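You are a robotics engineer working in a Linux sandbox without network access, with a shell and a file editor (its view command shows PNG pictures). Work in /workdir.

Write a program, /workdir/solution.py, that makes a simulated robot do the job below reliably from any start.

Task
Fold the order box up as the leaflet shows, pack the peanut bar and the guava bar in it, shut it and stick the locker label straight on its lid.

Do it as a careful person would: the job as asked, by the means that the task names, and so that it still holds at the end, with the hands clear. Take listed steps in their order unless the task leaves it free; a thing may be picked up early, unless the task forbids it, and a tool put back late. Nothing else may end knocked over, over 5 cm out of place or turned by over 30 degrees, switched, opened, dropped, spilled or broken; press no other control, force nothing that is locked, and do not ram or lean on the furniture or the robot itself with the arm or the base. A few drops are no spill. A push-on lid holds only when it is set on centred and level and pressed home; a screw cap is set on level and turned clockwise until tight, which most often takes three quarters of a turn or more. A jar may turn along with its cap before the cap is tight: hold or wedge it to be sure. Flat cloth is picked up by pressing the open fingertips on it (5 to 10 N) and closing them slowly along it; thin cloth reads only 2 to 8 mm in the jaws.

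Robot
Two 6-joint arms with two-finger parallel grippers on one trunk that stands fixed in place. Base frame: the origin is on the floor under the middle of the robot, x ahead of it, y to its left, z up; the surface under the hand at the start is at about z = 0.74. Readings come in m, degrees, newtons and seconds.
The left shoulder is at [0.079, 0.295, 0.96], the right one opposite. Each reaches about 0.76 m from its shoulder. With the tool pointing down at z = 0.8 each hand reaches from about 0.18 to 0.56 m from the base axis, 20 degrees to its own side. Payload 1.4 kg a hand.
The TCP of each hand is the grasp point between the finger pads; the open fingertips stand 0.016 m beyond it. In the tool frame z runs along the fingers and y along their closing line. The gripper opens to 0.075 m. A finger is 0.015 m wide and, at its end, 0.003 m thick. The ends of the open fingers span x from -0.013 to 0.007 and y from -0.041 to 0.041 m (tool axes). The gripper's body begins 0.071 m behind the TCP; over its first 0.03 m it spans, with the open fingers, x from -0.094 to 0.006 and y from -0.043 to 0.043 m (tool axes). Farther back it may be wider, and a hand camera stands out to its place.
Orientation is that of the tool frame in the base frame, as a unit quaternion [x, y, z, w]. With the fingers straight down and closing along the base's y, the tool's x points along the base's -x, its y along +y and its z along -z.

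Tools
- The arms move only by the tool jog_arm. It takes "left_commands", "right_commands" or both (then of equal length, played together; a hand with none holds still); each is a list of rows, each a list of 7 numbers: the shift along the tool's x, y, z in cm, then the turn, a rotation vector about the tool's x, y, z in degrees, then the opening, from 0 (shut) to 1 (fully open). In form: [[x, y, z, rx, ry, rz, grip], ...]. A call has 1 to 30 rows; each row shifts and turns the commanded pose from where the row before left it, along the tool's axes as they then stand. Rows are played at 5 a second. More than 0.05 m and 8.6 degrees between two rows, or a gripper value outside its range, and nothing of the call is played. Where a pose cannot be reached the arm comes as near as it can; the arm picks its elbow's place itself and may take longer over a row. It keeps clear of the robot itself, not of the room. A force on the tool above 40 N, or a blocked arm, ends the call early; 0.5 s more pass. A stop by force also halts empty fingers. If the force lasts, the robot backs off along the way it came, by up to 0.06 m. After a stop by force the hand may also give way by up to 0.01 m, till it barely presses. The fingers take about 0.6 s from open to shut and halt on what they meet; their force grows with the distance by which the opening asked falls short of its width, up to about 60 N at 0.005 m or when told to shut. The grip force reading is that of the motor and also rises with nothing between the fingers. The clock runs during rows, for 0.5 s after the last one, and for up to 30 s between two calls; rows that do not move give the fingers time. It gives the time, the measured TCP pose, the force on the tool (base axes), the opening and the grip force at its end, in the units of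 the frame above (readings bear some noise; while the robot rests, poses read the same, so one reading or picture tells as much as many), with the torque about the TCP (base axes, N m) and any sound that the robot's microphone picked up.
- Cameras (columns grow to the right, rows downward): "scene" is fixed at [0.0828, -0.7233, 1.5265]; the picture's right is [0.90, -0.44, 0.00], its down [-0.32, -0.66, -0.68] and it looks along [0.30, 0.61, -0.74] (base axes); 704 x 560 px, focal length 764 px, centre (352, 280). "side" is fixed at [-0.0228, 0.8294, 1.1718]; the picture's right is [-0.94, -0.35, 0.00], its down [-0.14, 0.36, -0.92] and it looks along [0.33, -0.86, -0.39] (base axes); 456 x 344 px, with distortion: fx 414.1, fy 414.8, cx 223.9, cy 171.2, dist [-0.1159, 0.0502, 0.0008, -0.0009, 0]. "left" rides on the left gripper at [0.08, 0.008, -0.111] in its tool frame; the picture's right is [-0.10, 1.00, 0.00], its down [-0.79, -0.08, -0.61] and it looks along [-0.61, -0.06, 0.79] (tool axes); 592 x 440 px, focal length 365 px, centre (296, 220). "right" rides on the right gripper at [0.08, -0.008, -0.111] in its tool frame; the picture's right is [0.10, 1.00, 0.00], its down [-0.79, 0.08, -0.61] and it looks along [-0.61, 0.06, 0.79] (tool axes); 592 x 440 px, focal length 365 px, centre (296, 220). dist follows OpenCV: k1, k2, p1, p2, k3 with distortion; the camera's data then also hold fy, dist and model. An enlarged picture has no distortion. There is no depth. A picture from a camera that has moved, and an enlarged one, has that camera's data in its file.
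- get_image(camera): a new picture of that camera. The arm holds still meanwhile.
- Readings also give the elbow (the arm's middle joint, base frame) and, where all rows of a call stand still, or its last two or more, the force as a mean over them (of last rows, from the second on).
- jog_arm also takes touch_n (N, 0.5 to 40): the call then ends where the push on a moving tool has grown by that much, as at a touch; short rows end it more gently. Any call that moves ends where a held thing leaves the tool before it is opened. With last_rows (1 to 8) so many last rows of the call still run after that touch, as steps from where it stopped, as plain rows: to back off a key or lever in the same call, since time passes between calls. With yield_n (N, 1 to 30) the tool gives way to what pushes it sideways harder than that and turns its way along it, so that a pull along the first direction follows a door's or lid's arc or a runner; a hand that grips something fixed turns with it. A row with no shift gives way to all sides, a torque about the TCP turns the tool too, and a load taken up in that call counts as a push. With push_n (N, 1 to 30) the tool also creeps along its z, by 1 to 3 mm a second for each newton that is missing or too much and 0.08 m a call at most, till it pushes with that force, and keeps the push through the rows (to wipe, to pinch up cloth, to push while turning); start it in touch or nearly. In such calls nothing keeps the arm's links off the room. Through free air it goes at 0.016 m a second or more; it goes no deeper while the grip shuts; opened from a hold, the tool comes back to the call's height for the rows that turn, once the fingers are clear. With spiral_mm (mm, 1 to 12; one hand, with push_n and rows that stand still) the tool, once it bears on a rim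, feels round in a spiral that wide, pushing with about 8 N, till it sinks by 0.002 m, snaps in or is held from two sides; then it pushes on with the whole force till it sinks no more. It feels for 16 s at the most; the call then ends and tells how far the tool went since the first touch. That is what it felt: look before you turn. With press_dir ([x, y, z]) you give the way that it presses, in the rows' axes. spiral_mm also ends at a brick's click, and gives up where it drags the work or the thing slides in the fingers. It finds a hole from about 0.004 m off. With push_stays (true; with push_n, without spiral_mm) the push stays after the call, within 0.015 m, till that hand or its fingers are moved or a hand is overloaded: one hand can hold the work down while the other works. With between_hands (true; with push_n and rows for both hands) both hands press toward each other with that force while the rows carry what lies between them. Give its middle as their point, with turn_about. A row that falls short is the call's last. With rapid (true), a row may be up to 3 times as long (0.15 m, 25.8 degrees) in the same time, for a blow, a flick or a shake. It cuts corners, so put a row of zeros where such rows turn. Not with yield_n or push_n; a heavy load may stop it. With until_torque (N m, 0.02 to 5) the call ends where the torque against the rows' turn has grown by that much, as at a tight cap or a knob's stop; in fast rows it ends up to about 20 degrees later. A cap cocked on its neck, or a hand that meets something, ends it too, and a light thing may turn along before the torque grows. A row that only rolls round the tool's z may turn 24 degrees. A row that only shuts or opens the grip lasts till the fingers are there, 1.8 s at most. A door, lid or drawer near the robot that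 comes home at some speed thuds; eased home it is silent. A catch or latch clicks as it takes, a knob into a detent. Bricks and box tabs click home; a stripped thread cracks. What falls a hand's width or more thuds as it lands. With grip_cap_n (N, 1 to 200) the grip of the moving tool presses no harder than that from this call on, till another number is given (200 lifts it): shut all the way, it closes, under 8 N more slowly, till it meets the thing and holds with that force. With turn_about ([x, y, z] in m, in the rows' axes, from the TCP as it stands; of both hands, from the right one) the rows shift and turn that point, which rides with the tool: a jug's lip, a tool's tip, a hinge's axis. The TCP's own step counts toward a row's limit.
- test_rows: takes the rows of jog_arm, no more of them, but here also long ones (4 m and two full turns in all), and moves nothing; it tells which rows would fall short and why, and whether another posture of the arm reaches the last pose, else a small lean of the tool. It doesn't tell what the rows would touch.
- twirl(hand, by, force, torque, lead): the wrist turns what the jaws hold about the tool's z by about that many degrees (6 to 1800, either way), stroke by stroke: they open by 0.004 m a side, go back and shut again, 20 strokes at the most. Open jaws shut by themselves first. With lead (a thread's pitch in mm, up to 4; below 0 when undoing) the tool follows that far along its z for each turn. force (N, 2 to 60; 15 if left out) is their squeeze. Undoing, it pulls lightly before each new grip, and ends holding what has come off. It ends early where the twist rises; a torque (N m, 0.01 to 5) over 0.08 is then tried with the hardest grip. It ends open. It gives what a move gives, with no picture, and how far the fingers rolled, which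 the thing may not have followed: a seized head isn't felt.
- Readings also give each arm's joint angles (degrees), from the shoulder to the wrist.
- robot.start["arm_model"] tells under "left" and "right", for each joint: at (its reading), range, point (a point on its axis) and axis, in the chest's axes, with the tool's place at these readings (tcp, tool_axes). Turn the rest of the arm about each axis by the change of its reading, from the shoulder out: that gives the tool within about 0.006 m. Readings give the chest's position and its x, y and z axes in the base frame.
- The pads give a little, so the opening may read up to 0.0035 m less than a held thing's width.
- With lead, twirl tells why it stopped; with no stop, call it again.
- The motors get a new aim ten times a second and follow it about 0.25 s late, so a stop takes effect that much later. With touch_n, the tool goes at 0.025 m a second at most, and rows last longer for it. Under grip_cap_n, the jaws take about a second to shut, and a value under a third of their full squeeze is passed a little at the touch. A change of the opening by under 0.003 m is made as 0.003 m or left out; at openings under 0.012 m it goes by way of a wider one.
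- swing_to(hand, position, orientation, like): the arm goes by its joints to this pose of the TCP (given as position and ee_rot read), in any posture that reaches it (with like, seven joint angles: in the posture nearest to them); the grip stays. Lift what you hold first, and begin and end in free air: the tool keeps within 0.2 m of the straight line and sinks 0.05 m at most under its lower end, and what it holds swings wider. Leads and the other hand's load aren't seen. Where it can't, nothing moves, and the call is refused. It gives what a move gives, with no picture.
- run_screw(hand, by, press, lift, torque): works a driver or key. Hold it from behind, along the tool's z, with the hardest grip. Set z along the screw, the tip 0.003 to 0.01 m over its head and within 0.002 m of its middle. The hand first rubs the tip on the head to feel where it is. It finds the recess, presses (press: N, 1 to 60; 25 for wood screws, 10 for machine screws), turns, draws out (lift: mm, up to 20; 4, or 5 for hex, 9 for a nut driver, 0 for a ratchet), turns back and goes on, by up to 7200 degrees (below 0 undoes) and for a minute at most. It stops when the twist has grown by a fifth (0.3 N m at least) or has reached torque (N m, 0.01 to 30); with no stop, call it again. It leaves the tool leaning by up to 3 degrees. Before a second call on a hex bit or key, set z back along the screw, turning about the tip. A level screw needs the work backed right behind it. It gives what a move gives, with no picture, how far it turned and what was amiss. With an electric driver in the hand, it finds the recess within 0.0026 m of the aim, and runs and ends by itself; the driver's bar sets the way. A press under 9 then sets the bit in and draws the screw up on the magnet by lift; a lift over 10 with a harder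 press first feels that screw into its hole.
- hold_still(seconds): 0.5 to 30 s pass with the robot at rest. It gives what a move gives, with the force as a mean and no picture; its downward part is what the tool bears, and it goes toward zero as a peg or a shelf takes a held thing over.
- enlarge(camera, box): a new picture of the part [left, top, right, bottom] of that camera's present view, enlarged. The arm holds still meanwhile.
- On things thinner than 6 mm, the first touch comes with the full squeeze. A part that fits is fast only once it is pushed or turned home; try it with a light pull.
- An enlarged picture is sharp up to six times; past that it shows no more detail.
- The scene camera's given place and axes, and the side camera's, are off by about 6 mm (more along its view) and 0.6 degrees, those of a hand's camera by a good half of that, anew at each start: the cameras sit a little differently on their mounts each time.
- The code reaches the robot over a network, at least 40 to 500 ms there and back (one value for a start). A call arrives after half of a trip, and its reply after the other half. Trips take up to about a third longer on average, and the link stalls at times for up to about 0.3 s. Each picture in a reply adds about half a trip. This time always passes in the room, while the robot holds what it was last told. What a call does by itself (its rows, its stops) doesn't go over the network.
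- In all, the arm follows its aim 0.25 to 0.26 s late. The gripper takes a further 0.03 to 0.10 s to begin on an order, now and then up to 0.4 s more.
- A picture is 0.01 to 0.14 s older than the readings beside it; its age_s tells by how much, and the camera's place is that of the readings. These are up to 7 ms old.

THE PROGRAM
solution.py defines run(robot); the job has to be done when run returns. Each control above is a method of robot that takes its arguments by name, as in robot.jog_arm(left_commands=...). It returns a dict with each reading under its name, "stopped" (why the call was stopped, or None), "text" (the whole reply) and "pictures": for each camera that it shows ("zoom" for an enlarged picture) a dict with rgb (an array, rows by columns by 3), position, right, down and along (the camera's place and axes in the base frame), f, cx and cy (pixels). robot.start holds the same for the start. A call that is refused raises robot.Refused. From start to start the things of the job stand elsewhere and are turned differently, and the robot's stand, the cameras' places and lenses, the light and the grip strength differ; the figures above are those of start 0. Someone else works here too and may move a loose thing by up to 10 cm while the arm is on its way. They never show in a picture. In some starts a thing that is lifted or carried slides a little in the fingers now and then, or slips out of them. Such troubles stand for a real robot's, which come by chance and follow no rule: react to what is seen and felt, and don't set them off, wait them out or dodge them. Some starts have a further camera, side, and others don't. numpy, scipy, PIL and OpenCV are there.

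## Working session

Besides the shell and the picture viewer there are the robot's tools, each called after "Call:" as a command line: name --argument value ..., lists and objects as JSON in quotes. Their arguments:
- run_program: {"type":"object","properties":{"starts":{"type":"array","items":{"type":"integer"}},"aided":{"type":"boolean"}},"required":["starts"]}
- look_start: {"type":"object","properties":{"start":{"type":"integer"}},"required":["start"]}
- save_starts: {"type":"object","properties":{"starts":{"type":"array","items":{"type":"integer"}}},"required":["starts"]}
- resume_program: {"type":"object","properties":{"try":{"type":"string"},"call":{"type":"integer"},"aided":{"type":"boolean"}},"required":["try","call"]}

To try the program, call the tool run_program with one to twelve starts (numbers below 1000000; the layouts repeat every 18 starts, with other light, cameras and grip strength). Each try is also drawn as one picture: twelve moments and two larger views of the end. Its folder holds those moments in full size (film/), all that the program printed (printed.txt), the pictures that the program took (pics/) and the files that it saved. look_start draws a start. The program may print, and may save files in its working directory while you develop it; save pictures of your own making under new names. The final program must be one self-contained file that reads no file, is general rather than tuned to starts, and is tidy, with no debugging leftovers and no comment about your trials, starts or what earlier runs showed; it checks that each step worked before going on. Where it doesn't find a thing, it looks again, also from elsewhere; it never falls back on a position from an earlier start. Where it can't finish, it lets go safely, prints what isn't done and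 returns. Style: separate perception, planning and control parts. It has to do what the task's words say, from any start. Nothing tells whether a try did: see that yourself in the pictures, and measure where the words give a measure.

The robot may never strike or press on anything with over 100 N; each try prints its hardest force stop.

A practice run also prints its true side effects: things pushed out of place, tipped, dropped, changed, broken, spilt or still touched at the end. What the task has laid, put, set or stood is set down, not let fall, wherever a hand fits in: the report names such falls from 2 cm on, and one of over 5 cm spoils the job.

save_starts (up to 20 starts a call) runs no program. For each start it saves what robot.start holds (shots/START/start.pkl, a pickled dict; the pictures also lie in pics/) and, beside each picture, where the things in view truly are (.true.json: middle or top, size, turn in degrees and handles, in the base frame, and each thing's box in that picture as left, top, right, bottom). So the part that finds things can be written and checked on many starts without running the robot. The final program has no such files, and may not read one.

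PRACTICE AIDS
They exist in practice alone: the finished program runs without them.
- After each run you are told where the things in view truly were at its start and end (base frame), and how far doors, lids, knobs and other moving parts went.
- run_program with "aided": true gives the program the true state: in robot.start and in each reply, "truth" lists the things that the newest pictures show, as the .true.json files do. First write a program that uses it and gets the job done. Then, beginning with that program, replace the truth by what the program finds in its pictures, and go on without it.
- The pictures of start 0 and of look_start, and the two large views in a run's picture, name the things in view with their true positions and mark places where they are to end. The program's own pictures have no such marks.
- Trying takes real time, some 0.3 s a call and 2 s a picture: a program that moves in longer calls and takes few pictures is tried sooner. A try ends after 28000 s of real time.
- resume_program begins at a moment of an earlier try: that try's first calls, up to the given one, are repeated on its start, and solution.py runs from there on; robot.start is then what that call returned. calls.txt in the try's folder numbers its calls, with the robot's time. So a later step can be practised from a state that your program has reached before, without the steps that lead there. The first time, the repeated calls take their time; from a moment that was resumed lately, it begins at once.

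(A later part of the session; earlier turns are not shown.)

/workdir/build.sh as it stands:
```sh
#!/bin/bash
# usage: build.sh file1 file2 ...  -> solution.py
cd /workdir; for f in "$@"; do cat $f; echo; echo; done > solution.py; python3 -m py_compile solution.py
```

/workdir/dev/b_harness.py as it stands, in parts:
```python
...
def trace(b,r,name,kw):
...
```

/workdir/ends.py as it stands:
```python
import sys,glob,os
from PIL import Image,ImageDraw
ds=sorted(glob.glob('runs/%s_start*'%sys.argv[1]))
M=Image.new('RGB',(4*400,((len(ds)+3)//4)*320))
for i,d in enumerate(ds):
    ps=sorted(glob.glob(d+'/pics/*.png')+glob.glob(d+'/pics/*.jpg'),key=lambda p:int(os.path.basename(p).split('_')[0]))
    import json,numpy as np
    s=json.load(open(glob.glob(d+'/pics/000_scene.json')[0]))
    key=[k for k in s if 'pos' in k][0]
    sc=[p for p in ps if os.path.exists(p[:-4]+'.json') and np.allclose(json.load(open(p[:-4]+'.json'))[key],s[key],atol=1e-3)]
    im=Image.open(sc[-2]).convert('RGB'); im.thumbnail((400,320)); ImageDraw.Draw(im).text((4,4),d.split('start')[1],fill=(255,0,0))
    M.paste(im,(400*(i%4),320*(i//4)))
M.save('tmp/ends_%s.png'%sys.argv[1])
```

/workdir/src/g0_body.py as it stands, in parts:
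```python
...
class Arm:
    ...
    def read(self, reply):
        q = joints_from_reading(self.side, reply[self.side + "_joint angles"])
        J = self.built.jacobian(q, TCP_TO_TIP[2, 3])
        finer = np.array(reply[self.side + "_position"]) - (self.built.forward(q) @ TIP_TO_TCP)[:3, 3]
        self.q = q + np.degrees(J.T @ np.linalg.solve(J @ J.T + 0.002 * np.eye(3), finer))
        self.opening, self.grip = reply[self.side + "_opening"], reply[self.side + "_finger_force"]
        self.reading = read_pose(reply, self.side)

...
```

View /workdir/tmp/m.png

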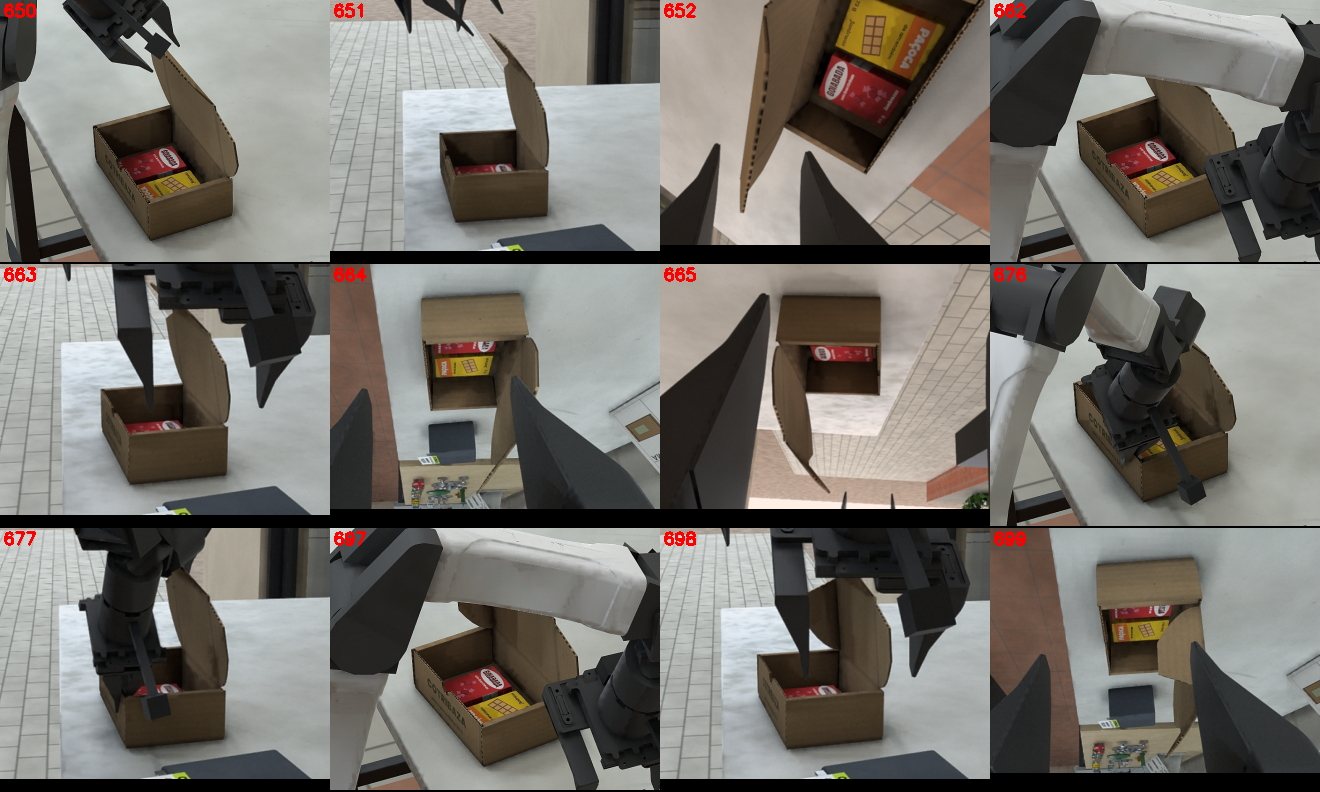

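```bash
cd /workdir && awk '$1>=585 && $1<=662' runs/132_start227/calls.txt | awk '{printf "%s:%s:%s ", $1,$2,substr($4,1,3)}'; for f in runs/1{12,19,24}_*/log.txt; do echo -n "${f:5:12} "; sed -n '/== 16 /,/== 17/p' $f | grep -v "==" | cut -d' ' -f3- | tr -s ' ' | tr '\n' ';' | cut -c1-200; echo; done | grep tuck
```

```text
585:1081.4:enl 586:1083.2:jog 587:1084.5:jog 588:1085.7:jog 589:1089.3:jog 590:1091.1:jog 591:1092.1:jog 592:1095.3:jog 593:1095.6:enl 594:1096.0:enl 595:1096.5:enl 596:1096.9:enl 597:1097.3:enl 598:1097.8:enl 599:1098.2:enl 600:1103.5:jog 601:1103.7:enl 602:1107.6:jog 603:1107.9:enl 604:1110.5:jog 605:1112.3:jog 606:1113.5:jog 607:1114.7:jog 608:1116.4:jog 609:1117.6:jog 610:1123.7:jog 611:1124.7:swi 612:1126.1:jog 613:1126.3:enl 614:1126.8:enl 615:1127.2:enl 616:1127.6:enl 617:1129.4:jog 618:1130.6:jog 619:1131.8:jog 620:1135.5:jog 621:1137.3:jog 622:1138.2:jog 623:1141.4:jog 624:1141.7:enl 625:1145.9:jog 626:1149.8:jog 627:1150.0:enl 628:1150.4:enl 629:1150.9:enl 630:1153.6:jog 631:1154.8:jog 632:1156.0:jog 633:1161.3:jog 634:1162.8:jog 635:1164.0:jog 636:1167.7:hol 637:1172.8:jog 638:1177.0:jog 639:1178.0:swi 640:1179.4:jog 641:1179.7:enl 642:1180.1:enl 643:1180.5:enl 644:1181.0:enl 645:1183.4:enl 646:1183.8:enl 647:1184.2:enl 648:1184.6:enl 649:1188.7:jog 650:1189.0:enl 651:1189.4:enl 652:1189.8:enl 653:1192.5:jog 654:1197.3:jog 655:1199.2:jog 656:1200.4:jog 657:1204.2:hol 658:1207.8:jog 659:1208.8:swi 660:1211.6:jog 661:1215.8:jog 662:1216.1:enl 112_start116  # tuck_folds R (1, 30, 0) c0.2 ; regain right 9,1,6 ; look 0.81 front=88?; look 0.88 box 379,40,-1.5 lid=-1? tuck=71?;
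112_start118  # tuck_folds R (1, 45, 0) c0.6 ; regain right 9,-2,-12 ; look 0.82 front=87?; look 0.91 box 373,106,-0.1 front=90 back=91? tuck=38; # tuck_folds R (1, 15, 40) c0.2 ; look 0.90 back=89? tuck=68;
112_start120  # tuck_folds L (-1, 30, 0) c0.3 ; look 0.73 front=87?; look 0.86 tuck=65?;
112_start126  # tuck_folds L (-1, 30, 0) c0.5 margin7; look 0.88 front=88?; look 0.87 box 378,31,-0.7 tuck=70;
112_start127  # tuck_folds R (1, 45, 0) c0.6 ; regain right 2,-2,-10 ; look 0.85 box 386,106,-0.8 tuck=51; # tuck_folds R (1, 15, 0) c0.1 ; look 0.85 tuck=65;
112_start129  # tuck_folds R (1, 30, 40) c0.4 ; regain right 10,1,-9 ; look 0.88 box 376,78,-0.5 tuck=67?;
112_start131  # tuck_folds R (1, 30, 40) c0.3 ; regain right 8,-3,-8 ; look 0.87 box 387,67,0.6 front=87? tuck=70;
112_start133  # tuck_folds L (-1, 30, 0) c0.3 ; look 0.77 front=87?; look 0.79 box 383,40,-2.7 lid=-1? tuck=56?; # tuck_folds L (-1, 15, 0) c0.1 ; look 0.81 front=89; look 0.80 front=87? tuck=70?;
112_start137  # tuck_folds R (1, 45, 0) c0.6 ; regain right -1,-4,-15 ; look 0.89 box 404,103,3.5 tuck=74;
112_start140  # tuck_folds L (-1, 30, 0) c0.3 ; look 0.78 box 382,33,-1.1; look 0.85 lid=-1? tuck=71?;
119_start150  # tuck_folds R (1, 30, 40) c0.3 ; regain right 1,-0,-18 ; look 0.77 front=88?; look 0.87 front=89 tuck=66;
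119_start154  # tuck_folds R (1, 45, 0) c0.6 ; regain right 6,0,-12 ; look 0.84 front=88? tuck=68;
119_start155  # tuck_folds R (1, 30, 40) c0.6 margin7; regain right -1,-2,-6 ; look 0.75 box 379,105,-0.9 front=99?; regain right 5,0,4 ; look 0.85 box 376,101,0.3 front=89(!100) tuck=37; look 0.84 front=89(!99); 
119_start158  # tuck_folds L (-1, 30, 0) c0.2 ; look 0.87 box 387,35,-1.5 tuck=54?; # tuck_folds L (-1, 15, 0) c0.1 ; look 0.88 tuck=70?;
119_start161  # tuck_folds R (1, 45, 0) c0.6 ; regain right -2,2,-19 ; look 0.88 box 390,99,1.3 tuck=66;
119_start162  # tuck_folds L (-1, 30, 0) c0.4 ; look 0.87 tuck=65?;
119_start163  # tuck_folds R (1, 45, 0) c0.6 ; look 0.73 front=87?; look 0.80 box 381,109,-0.8 front=89 back=92? tuck=38; # tuck_folds R (1, 15, 0) c0.1 ; look 0.80 back=89? tuck=67;
119_start164  # tuck_folds L (-1, 30, 0) c0.4 margin8; look 0.87 box 379,63,0.3 tuck=70;
119_start170  # tuck_folds R (1, 30, 20) c0.2 ; look 0.78 front=87?; look 0.80 tuck=63?;
124_start156  # tuck_folds L (-1, 30, 0) c0.4 ; look 0.80 lid=-1? tuck=68?;
124_start157  # tuck_folds L (-1, 30, 0) c0.4 margin8; look 0.77 box 386,35,-0.2; look 0.83 box 392,36,-1.1 front=87? tuck=49?; # tuck_folds L (-1, 15, 0) c0.1 ; look 0.78 front=89; look 0.86 front=88? tuck=68?;
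124_start159  # tuck_folds R (1, 30, 0) c0.2 ; look 0.81 front=87?; look 0.84 lid=-2? tuck=68;
124_start165  # tuck_folds R (1, 30, 40) c0.3 ; look 0.79 front=87?; look 0.89 tuck=71;
124_start166  # tuck_folds L (-1, 30, 0) c0.3 ; look 0.83 box 389,50,-0.4 E-1.7,-1.8,0.4 front=89? tuck=66;
124_start167  # tuck_folds R (1, 30, 40) c0.5 margin7; regain right 3,0,-9 ; look 0.79 front=87?; look 0.88 tuck=74;
124_start168  # tuck_folds R (1, 30, 40) c0.3 ; regain right 2,1,-12 ; regain right 3,-1,7 ; look 0.83 box 390,83,0.6 front=88? tuck=68;
124_start169  # tuck_folds L (-1, 30, 0) c0.3 ; look 0.82 tuck=67?;
124_start171  # tuck_folds R (1, 30, 40) c0.3 ; look 0.83 box 389,30,-3.4 tuck=67?;
124_start172  # tuck_folds R (1, 45, 0) c0.6 ; look 0.90 box 393,104,4.1 tuck=74;
124_start174  # tuck_folds L (-1, 30, 0) c0.4 margin8; look 0.86 tuck=67?;
124_start178  # tuck_folds R (1, 30, 40) c0.2 ; regain right -2,-1,-7 ; look 0.88 box 384,37,1.4 tuck=71?;
```

```bash
cd /workdir && for s in 119_start163 119_start155 124_start157 124_start172; do echo $s; grep "^16 " runs/$s/trace.txt | cut -c4-130; done; sed -n '/== 16 /,/== 17/p' runs/119_start155/log.txt
```

```text
119_start163
665 r8 |R 58,-1,205 e0,-1,-2 p0,0,0 f0,-0,0 F-8,-6,-2 o39/0
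666 r22 |R 31,2,164 e3,1,9 p1,-0,-6 f0,0,-6 F-3,-0,3 o23/2 || lid=3 tuck=70 B3.8,2.1,0.0
668 r3 |R 38,1,158 e7,0,12 p2,-0,-6 f1,-0,-6 F-2,-1,1 o33/3 || lid=3 tuck=64 B3.8,2.1,0.0
670 r3 |R 37,0,157 e6,-0,11 p2,-0,-6 f1,0,-6 F-1,2,10 o34/4 || lid=4 tuck=64 B3.8,2.1,0.0
672 dwell |R 37,-0,157 e6,-0,11 p2,-0,-6 f1,0,-7 F0,1,10 o34/3 || lid=4 tuck=64 B3.8,2.1,0.0
674 r21 |R -1,-34,201 e1,1,2 p0,0,0 f-1,-1,0 F4,3,-3 o20/0 || lid=1 tuck=38 B3.8,2.1,0.0
686 r8 |R 26,-1,196 e0,-1,-1 p0,0,0 f-0,0,0 F-5,-8,-2 o41/0
687 r18 |R 18,1,144 e-3,1,-9 p1,-0,-6 f1,-1,-5 F-1,-0,-1 o23/2 || lid=-0 tuck=114
689 r3 |R 27,1,143 e2,1,-0 p2,-0,-6 f1,-1,-4 F-1,-0,0 o32/2 || lid=-2 tuck=114
691 r2 |R 28,-1,143 e3,-1,0 p2,-0,-6 f1,-1,-4 F3,6,0 o32/1 || lid=-2 tuck=115
693 dwell |R 28,-1,143 e4,-1,0 p2,-0,-6 f-1,-1,-4 F3,5,-0 o32/1 || lid=-2 tuck=115
695 r20 |R -21,-11,198 e1,2,-1 p0,0,0 f-1,-0,1 F3,7,-4 o20/0 || lid=-1 tuck=67
119_start155
611 r8 |R 59,-41,205 e-1,-1,-2 p0,0,0 f-0,0,0 F1,-1,3 o40/0
612 r22 |R 30,-39,165 e3,0,10 p1,-0,-6 f2,1,-7 F-2,-1,3 o23/3 || lid=0 tuck=71 B-2.7,-4.0,1.5
614 r3 |R 38,-39,160 e8,1,15 p2,-0,-6 f1,1,-7 F-2,-1,2 o33/3 || lid=-2 tuck=69 B-2.7,-4.0,1.5
616 r2 |R 36,-37,158 e5,3,13 p2,-0,-6 f2,1,-7 F-1,-0,12 o33/4 || lid=-1 tuck=69 B-2.7,-4.0,1.5
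618 dwell |R 36,-37,158 e5,3,13 p2,-0,-6 f2,1,-7 F0,-1,12 o33/4 || lid=-1 tuck=69 B-2.7,-4.0,1.5
620 r20 |R -9,-65,202 e1,0,1 p0,0,0 f-0,-0,-0 F4,5,-3 o20/0 || lid=1 tuck=37 B-2.7,-4.0,1.5
634 r8 |R 31,-1,198 e1,-1,-0 p0,0,0 f0,0,0 F-6,-7,-2 o42/0
635 r18 |R 24,2,156 e-1,2,2 p1,0,-6 f2,0,-6 F-2,-0,2 o23/2 || lid=-1 tuck=105
637 r3 |R 30,2,145 e2,2,2 p2,0,-6 f2,-0,-5 F-3,-2,3 o33/1 || lid=-2 tuck=116
639 r2 |R 30,1,141 e2,1,-3 p2,0,-6 f1,-1,-4 F0,0,7 o33/2 || lid=-2 tuck=126
641 dwell |R 31,0,141 e3,0,-3 p2,0,-6 f5,-0,-7 F-1,2,6 o33/2 || lid=-2 tuck=127
643 r20 |R -18,-11,201 e-0,2,1 p0,0,0 f0,-0,-0 F4,6,-2 o20/0 || lid=-2 tuck=76
124_start157
670 r8 |L 55,-1,205 e-2,-1,-1 p0,0,0 f0,-0,0 F1,0,3 o40/0
671 r2 |L 57,-2,203 e-1,-2,-3 p0,0,0 f0,0,1 F8,-4,2 o40/0
672 r2 |L 57,-1,210 e-1,-1,4 p0,0,0 f0,-0,-1 F8,-5,3 o40/0
673 r22 |L 13,15,111 e-16,15,-44 p1,-0,-6 f2,-0,-1 F-2,0,-5 o23/0 || lid=-1 tuck=60 B6.6,-1.1,-1.2
675 r3 |L 31,5,136 e-1,5,-9 p2,-0,-6 f0,0,-0 F-1,1,-5 o32/0 || lid=-1 tuck=60 B6.6,-1.1,-1.2
677 r2 |L 31,1,142 e-0,1,-3 p2,-0,-6 f1,-0,-0 F0,1,-5 o32/0 || lid=-1 tuck=60 B6.6,-1.1,-1.2
679 dwell |L 32,1,143 e0,1,-2 p2,-0,-6 f4,-1,-2 F0,1,-5 o32/0 || lid=-1 tuck=60 B6.6,-1.1,-1.2
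681 r20 |L -9,23,202 e-1,-2,1 p0,0,0 f1,-0,-1 F5,-4,-3 o20/0 || lid=-1 tuck=49 B6.6,-1.1,-1.3
696 r8 |L 32,-0,193 e-1,-0,-0 p0,0,0 f1,-0,-0 F-5,5,-1 o40/0
697 r15 |L 24,0,143 e-6,0,-12 p1,-0,-6 f2,0,-4 F-2,0,-1 o24/2 || lid=-1 tuck=120
699 r3 |L 33,-0,143 e1,-0,-2 p2,-0,-6 f1,0,-3 F-2,0,-1 o32/1 || lid=-2 tuck=118
701 r2 |L 34,1,144 e2,1,-0 p2,-0,-6 f1,0,-3 F2,-3,-1 o32/1 || lid=-2 tuck=118
703 dwell |L 35,2,145 e3,2,1 p2,-0,-6 f2,0,-5 F2,-2,-0 o32/1 || lid=-2 tuck=118
705 r20 |L -13,10,202 e-1,-2,-0 p0,0,0 f1,0,0 F4,-4,-3 o20/0 || lid=-1 tuck=68
124_start172
649 r8 |R 57,0,209 e0,0,3 p0,0,0 f0,1,-1 F-9,-8,-3 o39/0
650 r22 |R 21,-1,139 e-7,-1,-16 p1,-0,-6 f2,-1,-4 F-3,1,-0 o23/1 || lid=-2 tuck=128
652 r3 |R 32,-4,139 e1,-4,-7 p2,-0,-6 f1,-0,-3 F-3,0,-1 o32/0 || lid=-2 tuck=125
654 r2 |R 34,-4,140 e3,-4,-5 p2,-0,-6 f-0,-1,-2 F-1,0,0 o32/1 || lid=-2 tuck=126
656 dwell |R 36,-6,140 e5,-6,-5 p2,-0,-6 f3,1,-4 F-0,1,-1 o32/1 || lid=-2 tuck=126
658 r21 |R -1,-34,199 e1,1,1 p0,0,0 f-2,-2,1 F4,4,-4 o20/0 || lid=-1 tuck=74 B15.4,-1.3,4.2
604 1206s == 16 tuck flap (real 1663 cpu 67)
604 1206s  # tuck_folds R (1, 30, 40) c0.6  margin7
607 1216s    regain right -1,-2,-6 
610 1217s    look 0.75 box 379,105,-0.9 front=99?
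623 1246s    regain right 5,0,4 
627 1248s    look 0.85 box 376,101,0.3 front=89(!100) tuck=37
630 1248s    look 0.84 front=89(!99)
630 1248s  # tuck_folds R (1, 15, 0) c0.1 
633 1256s    look 0.81 front=89(!99) back=91
648 1285s    look 0.86 box 374,100,0.9 front=89(!97) back=89? tuck=76
648 1285s == 17 left wing (real 1772 cpu 69)
```

```bash
cd /workdir; cat > solution.py <<'EOF'
def run(robot):
    r = robot.start
    print(r["text"][:300] if r.get("stopped") else "", r.get("right_position"), r.get("right_ee_rot"), r.get("right_opening"), r.get("right_finger_force"))
    for cam in ("right", "scene", "side"):
        p = robot.get_image(camera=cam)
        print(cam, [t for t in p.get("truth", []) if "locker" in str(t)][:1])
EOF
```

```text
(no output)
```

Call:
resume_program --try "132_start216" --call 700 --aided true

```text
start 216: the program ran to its end; ended at 1430 s after 3 calls; force stops 0; side effects: ob label is still touched; picture: runs/133_start216/film.png
truly, at the start (base frame, m): order box middle [0.346, 0.008, 0.741], turned -71.0 degrees; peanut bar middle [0.411, 0.255, 0.748], turned 12.0 degrees; order box inside top [0.35, 0.01, 0.743], turned -71.0 degrees; guava bar middle [0.297, 0.344, 0.748], turned -157.0 degrees; locker label middle [0.268, -0.398, 0.815], turned -74.0 degrees; order box left wall top middle [0.296, 0.155, 0.741], turned to 0.0 degrees (shut 90.0, open 0.0); order box left inner wall middle [0.286, 0.185, 0.741], turned to 0.0 degrees (shut 90.0, open 0.0); order box left outer wall middle [0.306, 0.124, 0.741], turned to -0.0 degrees (shut 90.0, open 0.0); order box front wall middle [0.265, -0.019, 0.741], turned to 0.0 degrees (shut 90.0, open 0.0); order box left front ear middle [0.229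, 0.09, 0.741], turned to -0.0 degrees (shut 90.0, open 0.0); order box right front ear middle [0.303, -0.127, 0.741], turned to -0.0 degrees (shut 90.0, open 0.0); order box left back ear middle [0.389, 0.144, 0.741], turned to 0.0 degrees (shut 90.0, open 0.0); order box right outer wall middle [0.386, -0.107, 0.741], turned to -0.0 degrees (shut 90.0, open 0.0); order box right wall top middle [0.396, -0.138, 0.741], turned to 0.0 degrees (shut 90.0, open 0.0); order box left lid wing middle [0.474, 0.161, 0.741], turned to 0.0 degrees (shut 90.0, open 0.0); order box back wall middle [0.427, 0.036, 0.741], turned to -0.0 degrees (shut 90.0, open 0.0)
truly, at the end (base frame, m): order box middle [0.381, 0.027, 0.741], turned -76.0 degrees; peanut bar middle [0.385, -0.006, 0.751], turned 104.0 degrees; order box inside top [0.385, 0.028, 0.743], turned -76.0 degrees; guava bar middle [0.373, 0.06, 0.751], turned -75.0 degrees; locker label middle [0.259, -0.403, 0.847], turned -82.0 degrees; label feeder middle [0.326, -0.382, 0.777], turned -74.0 degrees; order box left wall top middle [0.359, 0.114, 0.8], turned to 89.9 degrees (shut 90.0, open 0.0); order box left outer wall middle [0.358, 0.117, 0.771], turned to 89.5 degrees (shut 90.0, open 0.0); order box left back ear middle [0.389, 0.122, 0.769], turned to 89.5 degrees (shut 90.0, open 0.0); order box left inner wall middle [0.36, 0.11, 0.771], turned to 89.4 degrees (shut 90.0, open 0.0); order box left front ear middle [0.328, 0.106, 0.77], turned to 89.5 degrees (shut 90.0, open 0.0); order box left lid wing middle [0.362, 0.104, 0.776], turned to 96.6 degrees (shut 90.0, open 0.0); order box lid middle [0.381, 0.027, 0.797], turned to 91.1 degrees (shut 90.0, open 0.0); order box back wall middle [0.435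, 0.04, 0.771], turned to 91.3 degrees (shut 90.0, open 0.0); order box tuck flap middle [0.329, 0.013, 0.769], turned to 88.5 degrees (shut 90.0, open 0.0); order box front wall middle [0.326, 0.013, 0.77], turned to 89.1 degrees (shut 90.0, open 0.0)
truly, parts that move: order box left wall top turns from 90 (shut) to 0 (open) degrees: 0 at the start, -0.2 to 95 on the way, 89.9 at the end; order box left inner wall turns from 90 (shut) to 0 (open) degrees: 0 at the start, 0 to 100.7 on the way, 89.4 at the end; order box left outer wall turns from 90 (shut) to 0 (open) degrees: -0 at the start, -0 to 90.6 on the way, 89.5 at the end; order box front wall turns from 90 (shut) to 0 (open) degrees: 0 at the start, 0 to 149.6 on the way, 89.1 at the end; order box left front ear turns from 90 (shut) to 0 (open) degrees: -0 at the start, -39.8 to 158.3 on the way, 89.5 at the end; order box right front ear turns from 90 (shut) to 0 (open) degrees: -0 at the start, -39.8 to 155.9 on the way, 89.5 at the end; order box left back ear turns from 90 (shut) to 0 (open) degrees: 0 at the start, -27.8 to 161.9 on the way, 89.5 at the end; order box right outer wall turns from 90 (shut) to 0 (open) degrees: -0 at the start, -0 to 90.5 on the way, 89.5 at the end
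 [0.2403, -0.3997, 0.8706] [0.458, 0.811, 0.362, -0.045] 0.0009 0.2
right [{'name': 'locker label', 'centre': [0.259, -0.403, 0.847], 'size': [0.076, 0.046, 0.0], 'yaw': -81.0, 'tilt': 59, 'foot_top_z': [0.822, 0.872]}]
scene [{'name': 'locker label', 'centre': [0.259, -0.403, 0.847], 'size': [0.076, 0.046, 0.0], 'yaw': -81.0, 'tilt': 59, 'foot_top_z': [0.821, 0.873]}]
side [{'name': 'locker label', 'centre': [0.259, -0.403, 0.847], 'size': [0.076, 0.046, 0.0], 'yaw': -82.0, 'tilt': 59, 'foot_top_z': [0.82, 0.873]}]
```

```bash
cd /workdir; ./build.sh src/*.py; md5sum solution.py solution_good4.py; ls runs/133_start216/pics; python3 - <<'EOF'
import cv2,glob,numpy as np
F=sorted(glob.glob('/workdir/runs/133_start216/pics/*.png'))[-3:]
I=[cv2.imread(f) for f in F]
I=[cv2.resize(i,(int(i.shape[1]*440/i.shape[0]),440)) for i in I]
cv2.imwrite('/workdir/tmp/m.png',np.hstack(I)); print(F)
EOF
for s in 124_start156 124_start165 124_start168 119_start162; do echo $s; grep "^20 " runs/$s/trace.txt | cut -c4-110 | head -9; done
```

```text
598153b37367d71c4db2aab11dabfb9d  solution.py
598153b37367d71c4db2aab11dabfb9d  solution_good4.py
758_right.json
758_right.png
759_scene.json
759_scene.png
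760_side.json
760_side.png
['/workdir/runs/133_start216/pics/758_right.png', '/workdir/runs/133_start216/pics/759_scene.png', '/workdir/runs/133_start216/pics/760_side.png']
124_start156
886 r11 |R 182,-270,71 e0,-2,0 p0,0,0 f0,0,-0 F-6,-2,2 o38/0
887 r2 |R 182,-270,70 e0,-2,-1 p0,0,0 f-0,0,0 F-7,-3,2 o38/0
888 r6 |R 175,-273,82 e4,-1,8 p0,0,0 f2,-0,-2 F6,3,-2 o1/2
889 r4 |R 175,-273,82 e4,-1,8 p0,0,0 f2,-0,-2 F6,3,-2 o1/2
890 r15 |R 163,-276,122 e2,-0,2 p0,0,0 f-1,-0,1 F6,2,-2 o0/1
902 r3 |R -1,1,84 e-0,-1,0 p0,0,0 f1,0,-0 F-1,1,4 o0/0
903 r12 |R -4,0,65 e4,-1,8 p0,0,-2 f0,1,-4 F0,1,7 o0/59
905 r6 |L 9,22,63 e-1,-2,-1 p0,0,0 f0,0,0 F1,1,2 o0/45
906 r4 |L 12,22,58 e2,-2,2 p0,0,-6 f-0,-1,-7 F1,1,11 o0/45
124_start165
771 r11 |R -100,-355,73 e0,1,-0 p0,0,0 f-0,-0,0 F-6,2,3 o38/0
772 r6 |R -111,-356,81 e-0,2,4 p0,0,0 f-0,-0,-1 F6,-2,-2 o0/1
773 r4 |R -111,-356,81 e-1,2,4 p0,0,0 f-0,-0,-1 F7,-2,-2 o0/2
774 r15 |R -121,-359,125 e1,2,3 p0,0,0 f-1,-0,-0 F1,1,-4 o0/1
784 r4 |R 3,1,81 e-3,-0,-2 p0,0,0 f-0,0,0 F-0,2,3 o0/2
785 r2 |R 4,2,82 e-3,1,-1 p0,0,0 f-1,-1,1 F-3,-1,4 o0/2
786 r2 |R 7,1,84 e1,2,1 p0,0,0 f-1,-2,2 F-5,-2,3 o0/2
787 r12 |R 6,1,65 e3,3,5 p0,0,-2 f-1,-2,-2 F1,-0,6 o1/3
789 r6 |L 12,26,67 e-3,1,-1 p0,0,0 f0,0,0 F1,2,4 o0/38
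124_start168
900 r11 |L -12,-361,72 e-2,-2,-1 p0,0,0 f0,-0,-0 F-5,15,2 o39/0
901 r2 |L -11,-359,71 e-1,-0,-2 p0,0,0 f1,-1,0 F3,-10,-5 o39/0
902 r6 |L -20,-355,85 e-1,-4,8 p0,0,0 f1,-1,-1 F5,-14,-1 o0/52
903 r4 |L -20,-356,85 e-1,-4,8 p0,0,0 f1,-1,-1 F6,-14,-3 o0/53
904 r15 |L -29,-348,125 e-1,-4,2 p0,0,0 f1,-1,-0 F5,-13,-1 o0/52
917 r3 |L -2,-2,82 e-3,1,-5 p0,0,0 f0,-0,1 F-1,-0,3 o0/52
918 r2 |L 1,-4,85 e0,-1,-1 p0,0,0 f0,-0,0 F2,-4,-3 o0/52
919 r12 |L -3,-6,65 e2,-3,7 p0,0,-2 f2,-0,-5 F-2,-1,8 o0/52
921 r6 |R 11,-26,64 e-1,-2,-3 p0,0,0 f0,0,1 F1,-0,3 o0/38
119_start162
729 r11 |R -212,-384,71 e-0,-0,0 p0,0,0 f0,0,-0 F-5,4,2 o52/0
730 r8 |R -229,-383,82 e2,2,8 p0,0,0 f1,2,-3 F4,-3,0 o2/11
731 r4 |R -227,-383,87 e4,3,12 p0,0,0 f0,2,-5 F2,-2,1 o0/60
732 r15 |R -242,-385,121 e1,0,1 p0,0,0 f-0,0,-0 F1,1,-3 o0/60
742 r3 |R 5,-4,91 e2,-2,-2 p0,0,0 f-0,0,1 F-1,1,2 o0/60
743 r2 |R 6,-2,92 e2,-0,-1 p0,0,0 f-0,-1,1 F4,3,-1 o0/60
744 r2 |R 4,-2,93 e0,-0,-0 p0,0,0 f-0,-0,0 F6,3,-4 o0/60
745 r15 |R 3,-1,71 e9,3,11 p0,0,-2 f-0,1,-4 F-2,-3,10 o0/60
747 r6 |L 13,23,68 e1,-0,-0 p0,0,0 f0,-0,-0 F-8,4,1 o0/46
```

View /workdir/tmp/m.png

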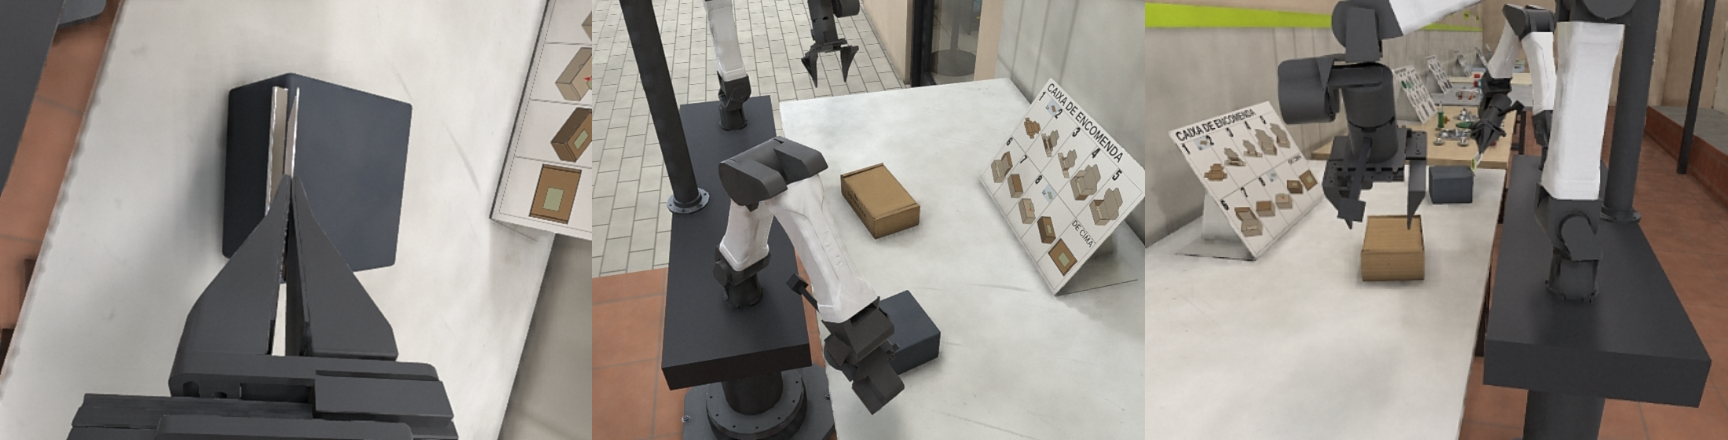

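```bash
cd /workdir && python3 - <<'EOF'
import glob,re
for run in ('104','107','112','119','124'):
  for d in sorted(glob.glob(f'runs/{run}_start*')):
    try: log=open(d+'/log.txt').read(); tr=open(d+'/trace.txt').read()
    except: continue
    w=re.findall(r'# label_takes (.*?) c',log)
    if not w: continue
    o=[]
    for l in tr.split('\n'):
        if l.startswith('20 '):
            q=l.split('|')[1].split()
            if q[0]==w[0][0]: o.append((l.split()[2],q[2],q[-1]))
    o=[x for x in o if int(x[2][1:].split('/')[0])<5]
    if o: print(d[5:].replace('start',''),w[0].replace(' ',''),o[0][1],' '.join(x[0]+':'+x[2] for x in o[:7]))
EOF
```

```text
104_101 R(48,1,-15) e3,2,6 r7:o1 r4:o1 r15:o1 r3:o1 r12:o1
104_102 R(40,-1,0) e7,-1,12 r6:o0 r4:o0 r15:o0 r3:o0 r2:o0 r2:o0 r12:o0
104_103 R(40,-1,0) e3,-1,6 r6:o0 r4:o0 r15:o0 r3:o0 r12:o0
104_104 R(40,-1,0) e4,-3,11 r6:o0 r4:o0 r15:o0 r3:o0 r2:o0 r2:o0 r12:o0
104_90 R(56,1,-30) e2,0,6 r8:o0 r4:o0 r15:o0 r4:o0 r2:o0 r15:o0
104_91 R(40,-1,0) e7,2,11 r6:o0 r4:o0 r15:o0 r3:o0 r1:o0 r1:o0
104_93 R(40,1,-15) e-0,5,12 r6:o0 r4:o0 r15:o0 r3:o0 r2:o0 r12:o0
104_96 L(40,1,0) e-0,-4,9 r6:o0 r4:o0 r15:o0 r4:o0 r12:o0
104_97 R(40,-1,15) e7,1,15 r6:o0 r4:o0 r15:o0 r3:o0 r2:o0 r15:o0
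107_103 R(40,-1,0) e4,-2,8 r6:o0 r4:o0 r15:o0 r3:o0 r2:o0 r2:o0 r12:o0
107_105 R(40,-1,0) e5,-1,10 r6:o0 r4:o0 r15:o0 r3:o0 r2:o0 r2:o0 r12:o0
107_106 R(40,1,0) e1,-2,7 r6:o0 r4:o0 r15:o0 r3:o0 r12:o0
107_109 R(40,-1,0) e6,-1,12 r6:o0 r4:o0 r15:o0 r3:o0 r12:o0
107_110 R(40,-1,0) e6,0,10 r6:o0 r4:o0 r15:o0 r3:o0 r12:o0
107_113 R(40,-1,0) e6,2,11 r6:o0 r4:o0 r15:o0 r3:o0 r12:o0
107_117 R(40,-1,15) e5,-4,11 r6:o0 r4:o0 r15:o0 r3:o0 r2:o0 r2:o0 r12:o0
107_125 R(40,-1,0) e4,-2,6 r6:o0 r4:o0 r15:o0 r3:o0 r15:o0
107_94 R(40,-1,0) e2,-1,9 r6:o0 r4:o0 r15:o0 r4:o0 r2:o0 r12:o0
112_116 R(40,1,0) e3,0,8 r6:o0/47 r4:o0/47 r15:o0/47 r3:o0/47 r2:o0/47 r15:o0/47
112_118 R(40,1,-15) e2,2,5 r6:o1/0 r4:o1/0 r15:o1/0 r4:o1/0 r12:o1/2
112_120 R(40,-1,0) e4,2,9 r6:o0/58 r4:o0/58 r15:o0/58 r3:o0/58 r15:o0/58
112_126 R(56,1,-30) e4,0,8 r8:o0/59 r4:o0/59 r15:o0/58 r4:o0/59 r2:o0/59 r2:o0/58 r15:o0/59
112_127 R(40,-1,0) e6,1,8 r6:o0/13 r4:o0/13 r15:o0/14 r4:o0/13 r2:o0/13 r12:o0/13
112_129 R(40,1,-15) e1,1,8 r6:o0/54 r4:o0/54 r15:o0/54 r3:o0/54 r2:o0/54 r12:o0/54
112_131 R(40,-1,0) e8,1,11 r6:o0/50 r4:o0/51 r15:o0/50 r4:o0/50 r15:o0/50
112_133 R(40,-1,0) e3,-1,7 r6:o1/0 r4:o1/0 r15:o1/0 r4:o1/0 r2:o1/0 r12:o0/59
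112_137 R(40,1,-15) e4,-1,8 r6:o0/59 r4:o0/59 r15:o0/59 r3:o0/59 r2:o0/59 r12:o0/59
112_140 R(40,-1,0) e4,-1,9 r6:o0/12 r4:o0/13 r15:o0/12 r4:o0/12 r2:o0/12 r2:o0/12 r12:o0/12
119_150 L(40,1,0) e1,-3,11 r6:o0/53 r4:o0/53 r15:o0/53 r3:o0/53 r2:o0/53 r12:o0/53
119_154 R(40,1,-15) e-1,2,6 r6:o0/56 r4:o0/56 r15:o0/56 r3:o0/56 r12:o0/56
119_155 R(40,1,-15) e6,-0,10 r6:o0/10 r4:o0/10 r15:o0/10 r3:o0/10 r12:o0/10
119_158 R(40,-1,0) e5,-1,9 r6:o0/11 r4:o0/10 r15:o0/10 r4:o0/11 r2:o0/10 r12:o0/10
119_161 R(40,-1,0) e8,-0,10 r6:o0/54 r4:o0/54 r15:o0/55 r3:o0/54 r12:o0/54
119_162 R(56,1,-30) e2,2,8 r8:o2/11 r4:o0/60 r15:o0/60 r3:o0/60 r2:o0/60 r2:o0/60 r15:o0/60
119_163 R(40,-1,0) e5,2,11 r6:o0/54 r4:o0/54 r15:o0/54 r3:o0/54 r2:o0/54 r12:o0/55
119_164 R(40,-1,0) e6,-1,11 r6:o0/48 r4:o0/48 r15:o0/48 r3:o0/48 r2:o0/47 r12:o0/48
119_170 R(40,1,0) e3,1,7 r6:o0/50 r4:o0/50 r15:o0/50 r3:o0/50 r12:o0/51
124_156 R(40,-1,0) e4,-1,8 r6:o1/2 r4:o1/2 r15:o0/1 r3:o0/0 r12:o0/59
124_157 R(40,-1,0) e5,-3,10 r6:o0/51 r4:o0/50 r15:o0/50 r3:o0/50 r2:o0/50 r12:o0/50
124_159 R(40,-1,0) e3,-0,5 r6:o1/0 r4:o1/1 r15:o1/0 r4:o1/0 r2:o1/0 r2:o1/0 r12:o0/50
124_165 R(40,1,-15) e-0,2,4 r6:o0/1 r4:o0/2 r15:o0/1 r4:o0/2 r2:o0/2 r2:o0/2 r12:o1/3
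124_166 R(40,-1,0) e4,-2,8 r6:o1/3 r4:o1/2 r15:o1/0 r4:o1/0 r2:o1/0 r15:o0/51
124_167 R(40,-1,0) e3,-0,5 r6:o0/50 r4:o0/49 r15:o0/49 r3:o0/49 r15:o0/49
124_168 L(40,1,0) e-1,-4,8 r6:o0/52 r4:o0/53 r15:o0/52 r3:o0/52 r2:o0/52 r12:o0/52
124_169 R(40,-1,0) e5,-1,11 r6:o0/60 r4:o0/60 r15:o0/60 r3:o0/60 r15:o0/60
124_171 R(48,-1,15) e4,-0,8 r7:o0/58 r4:o0/58 r15:o0/58 r4:o0/58 r2:o0/58 r15:o0/58
124_172 R(40,1,-15) e1,2,6 r6:o0/5 r4:o0/5 r15:o0/5 r4:o0/5 r12:o0/5
124_174 R(40,-1,0) e5,0,12 r6:o0/11 r4:o0/11 r15:o0/11 r3:o0/11 r2:o0/11 r12:o0/11
124_178 R(40,1,-15) e3,1,11 r6:o0/50 r4:o0/51 r15:o0/51 r3:o0/50 r2:o0/51 r12:o0/50
```

```bash
cd /workdir && md5sum solution.py solution_good4.py && diff -r src src_good4 && echo same; python3 ends.py 132; wc -l src/*.py
```

```text
598153b37367d71c4db2aab11dabfb9d  solution.py
598153b37367d71c4db2aab11dabfb9d  solution_good4.py
same
   220 src/a_geom.py
    88 src/b_model.py
    77 src/c0_world.py
   252 src/c2_vision.py
   150 src/c3_things.py
    74 src/c4_armmodel.py
   276 src/d_plan.py
    16 src/f0_poses.py
   378 src/f1_moves.py
   224 src/f2_moves.py
   127 src/f3_places.py
   209 src/g0_body.py
   151 src/g1_hands.py
   203 src/g2_eyes.py
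   459 src/h_job.py
  2904 total
```

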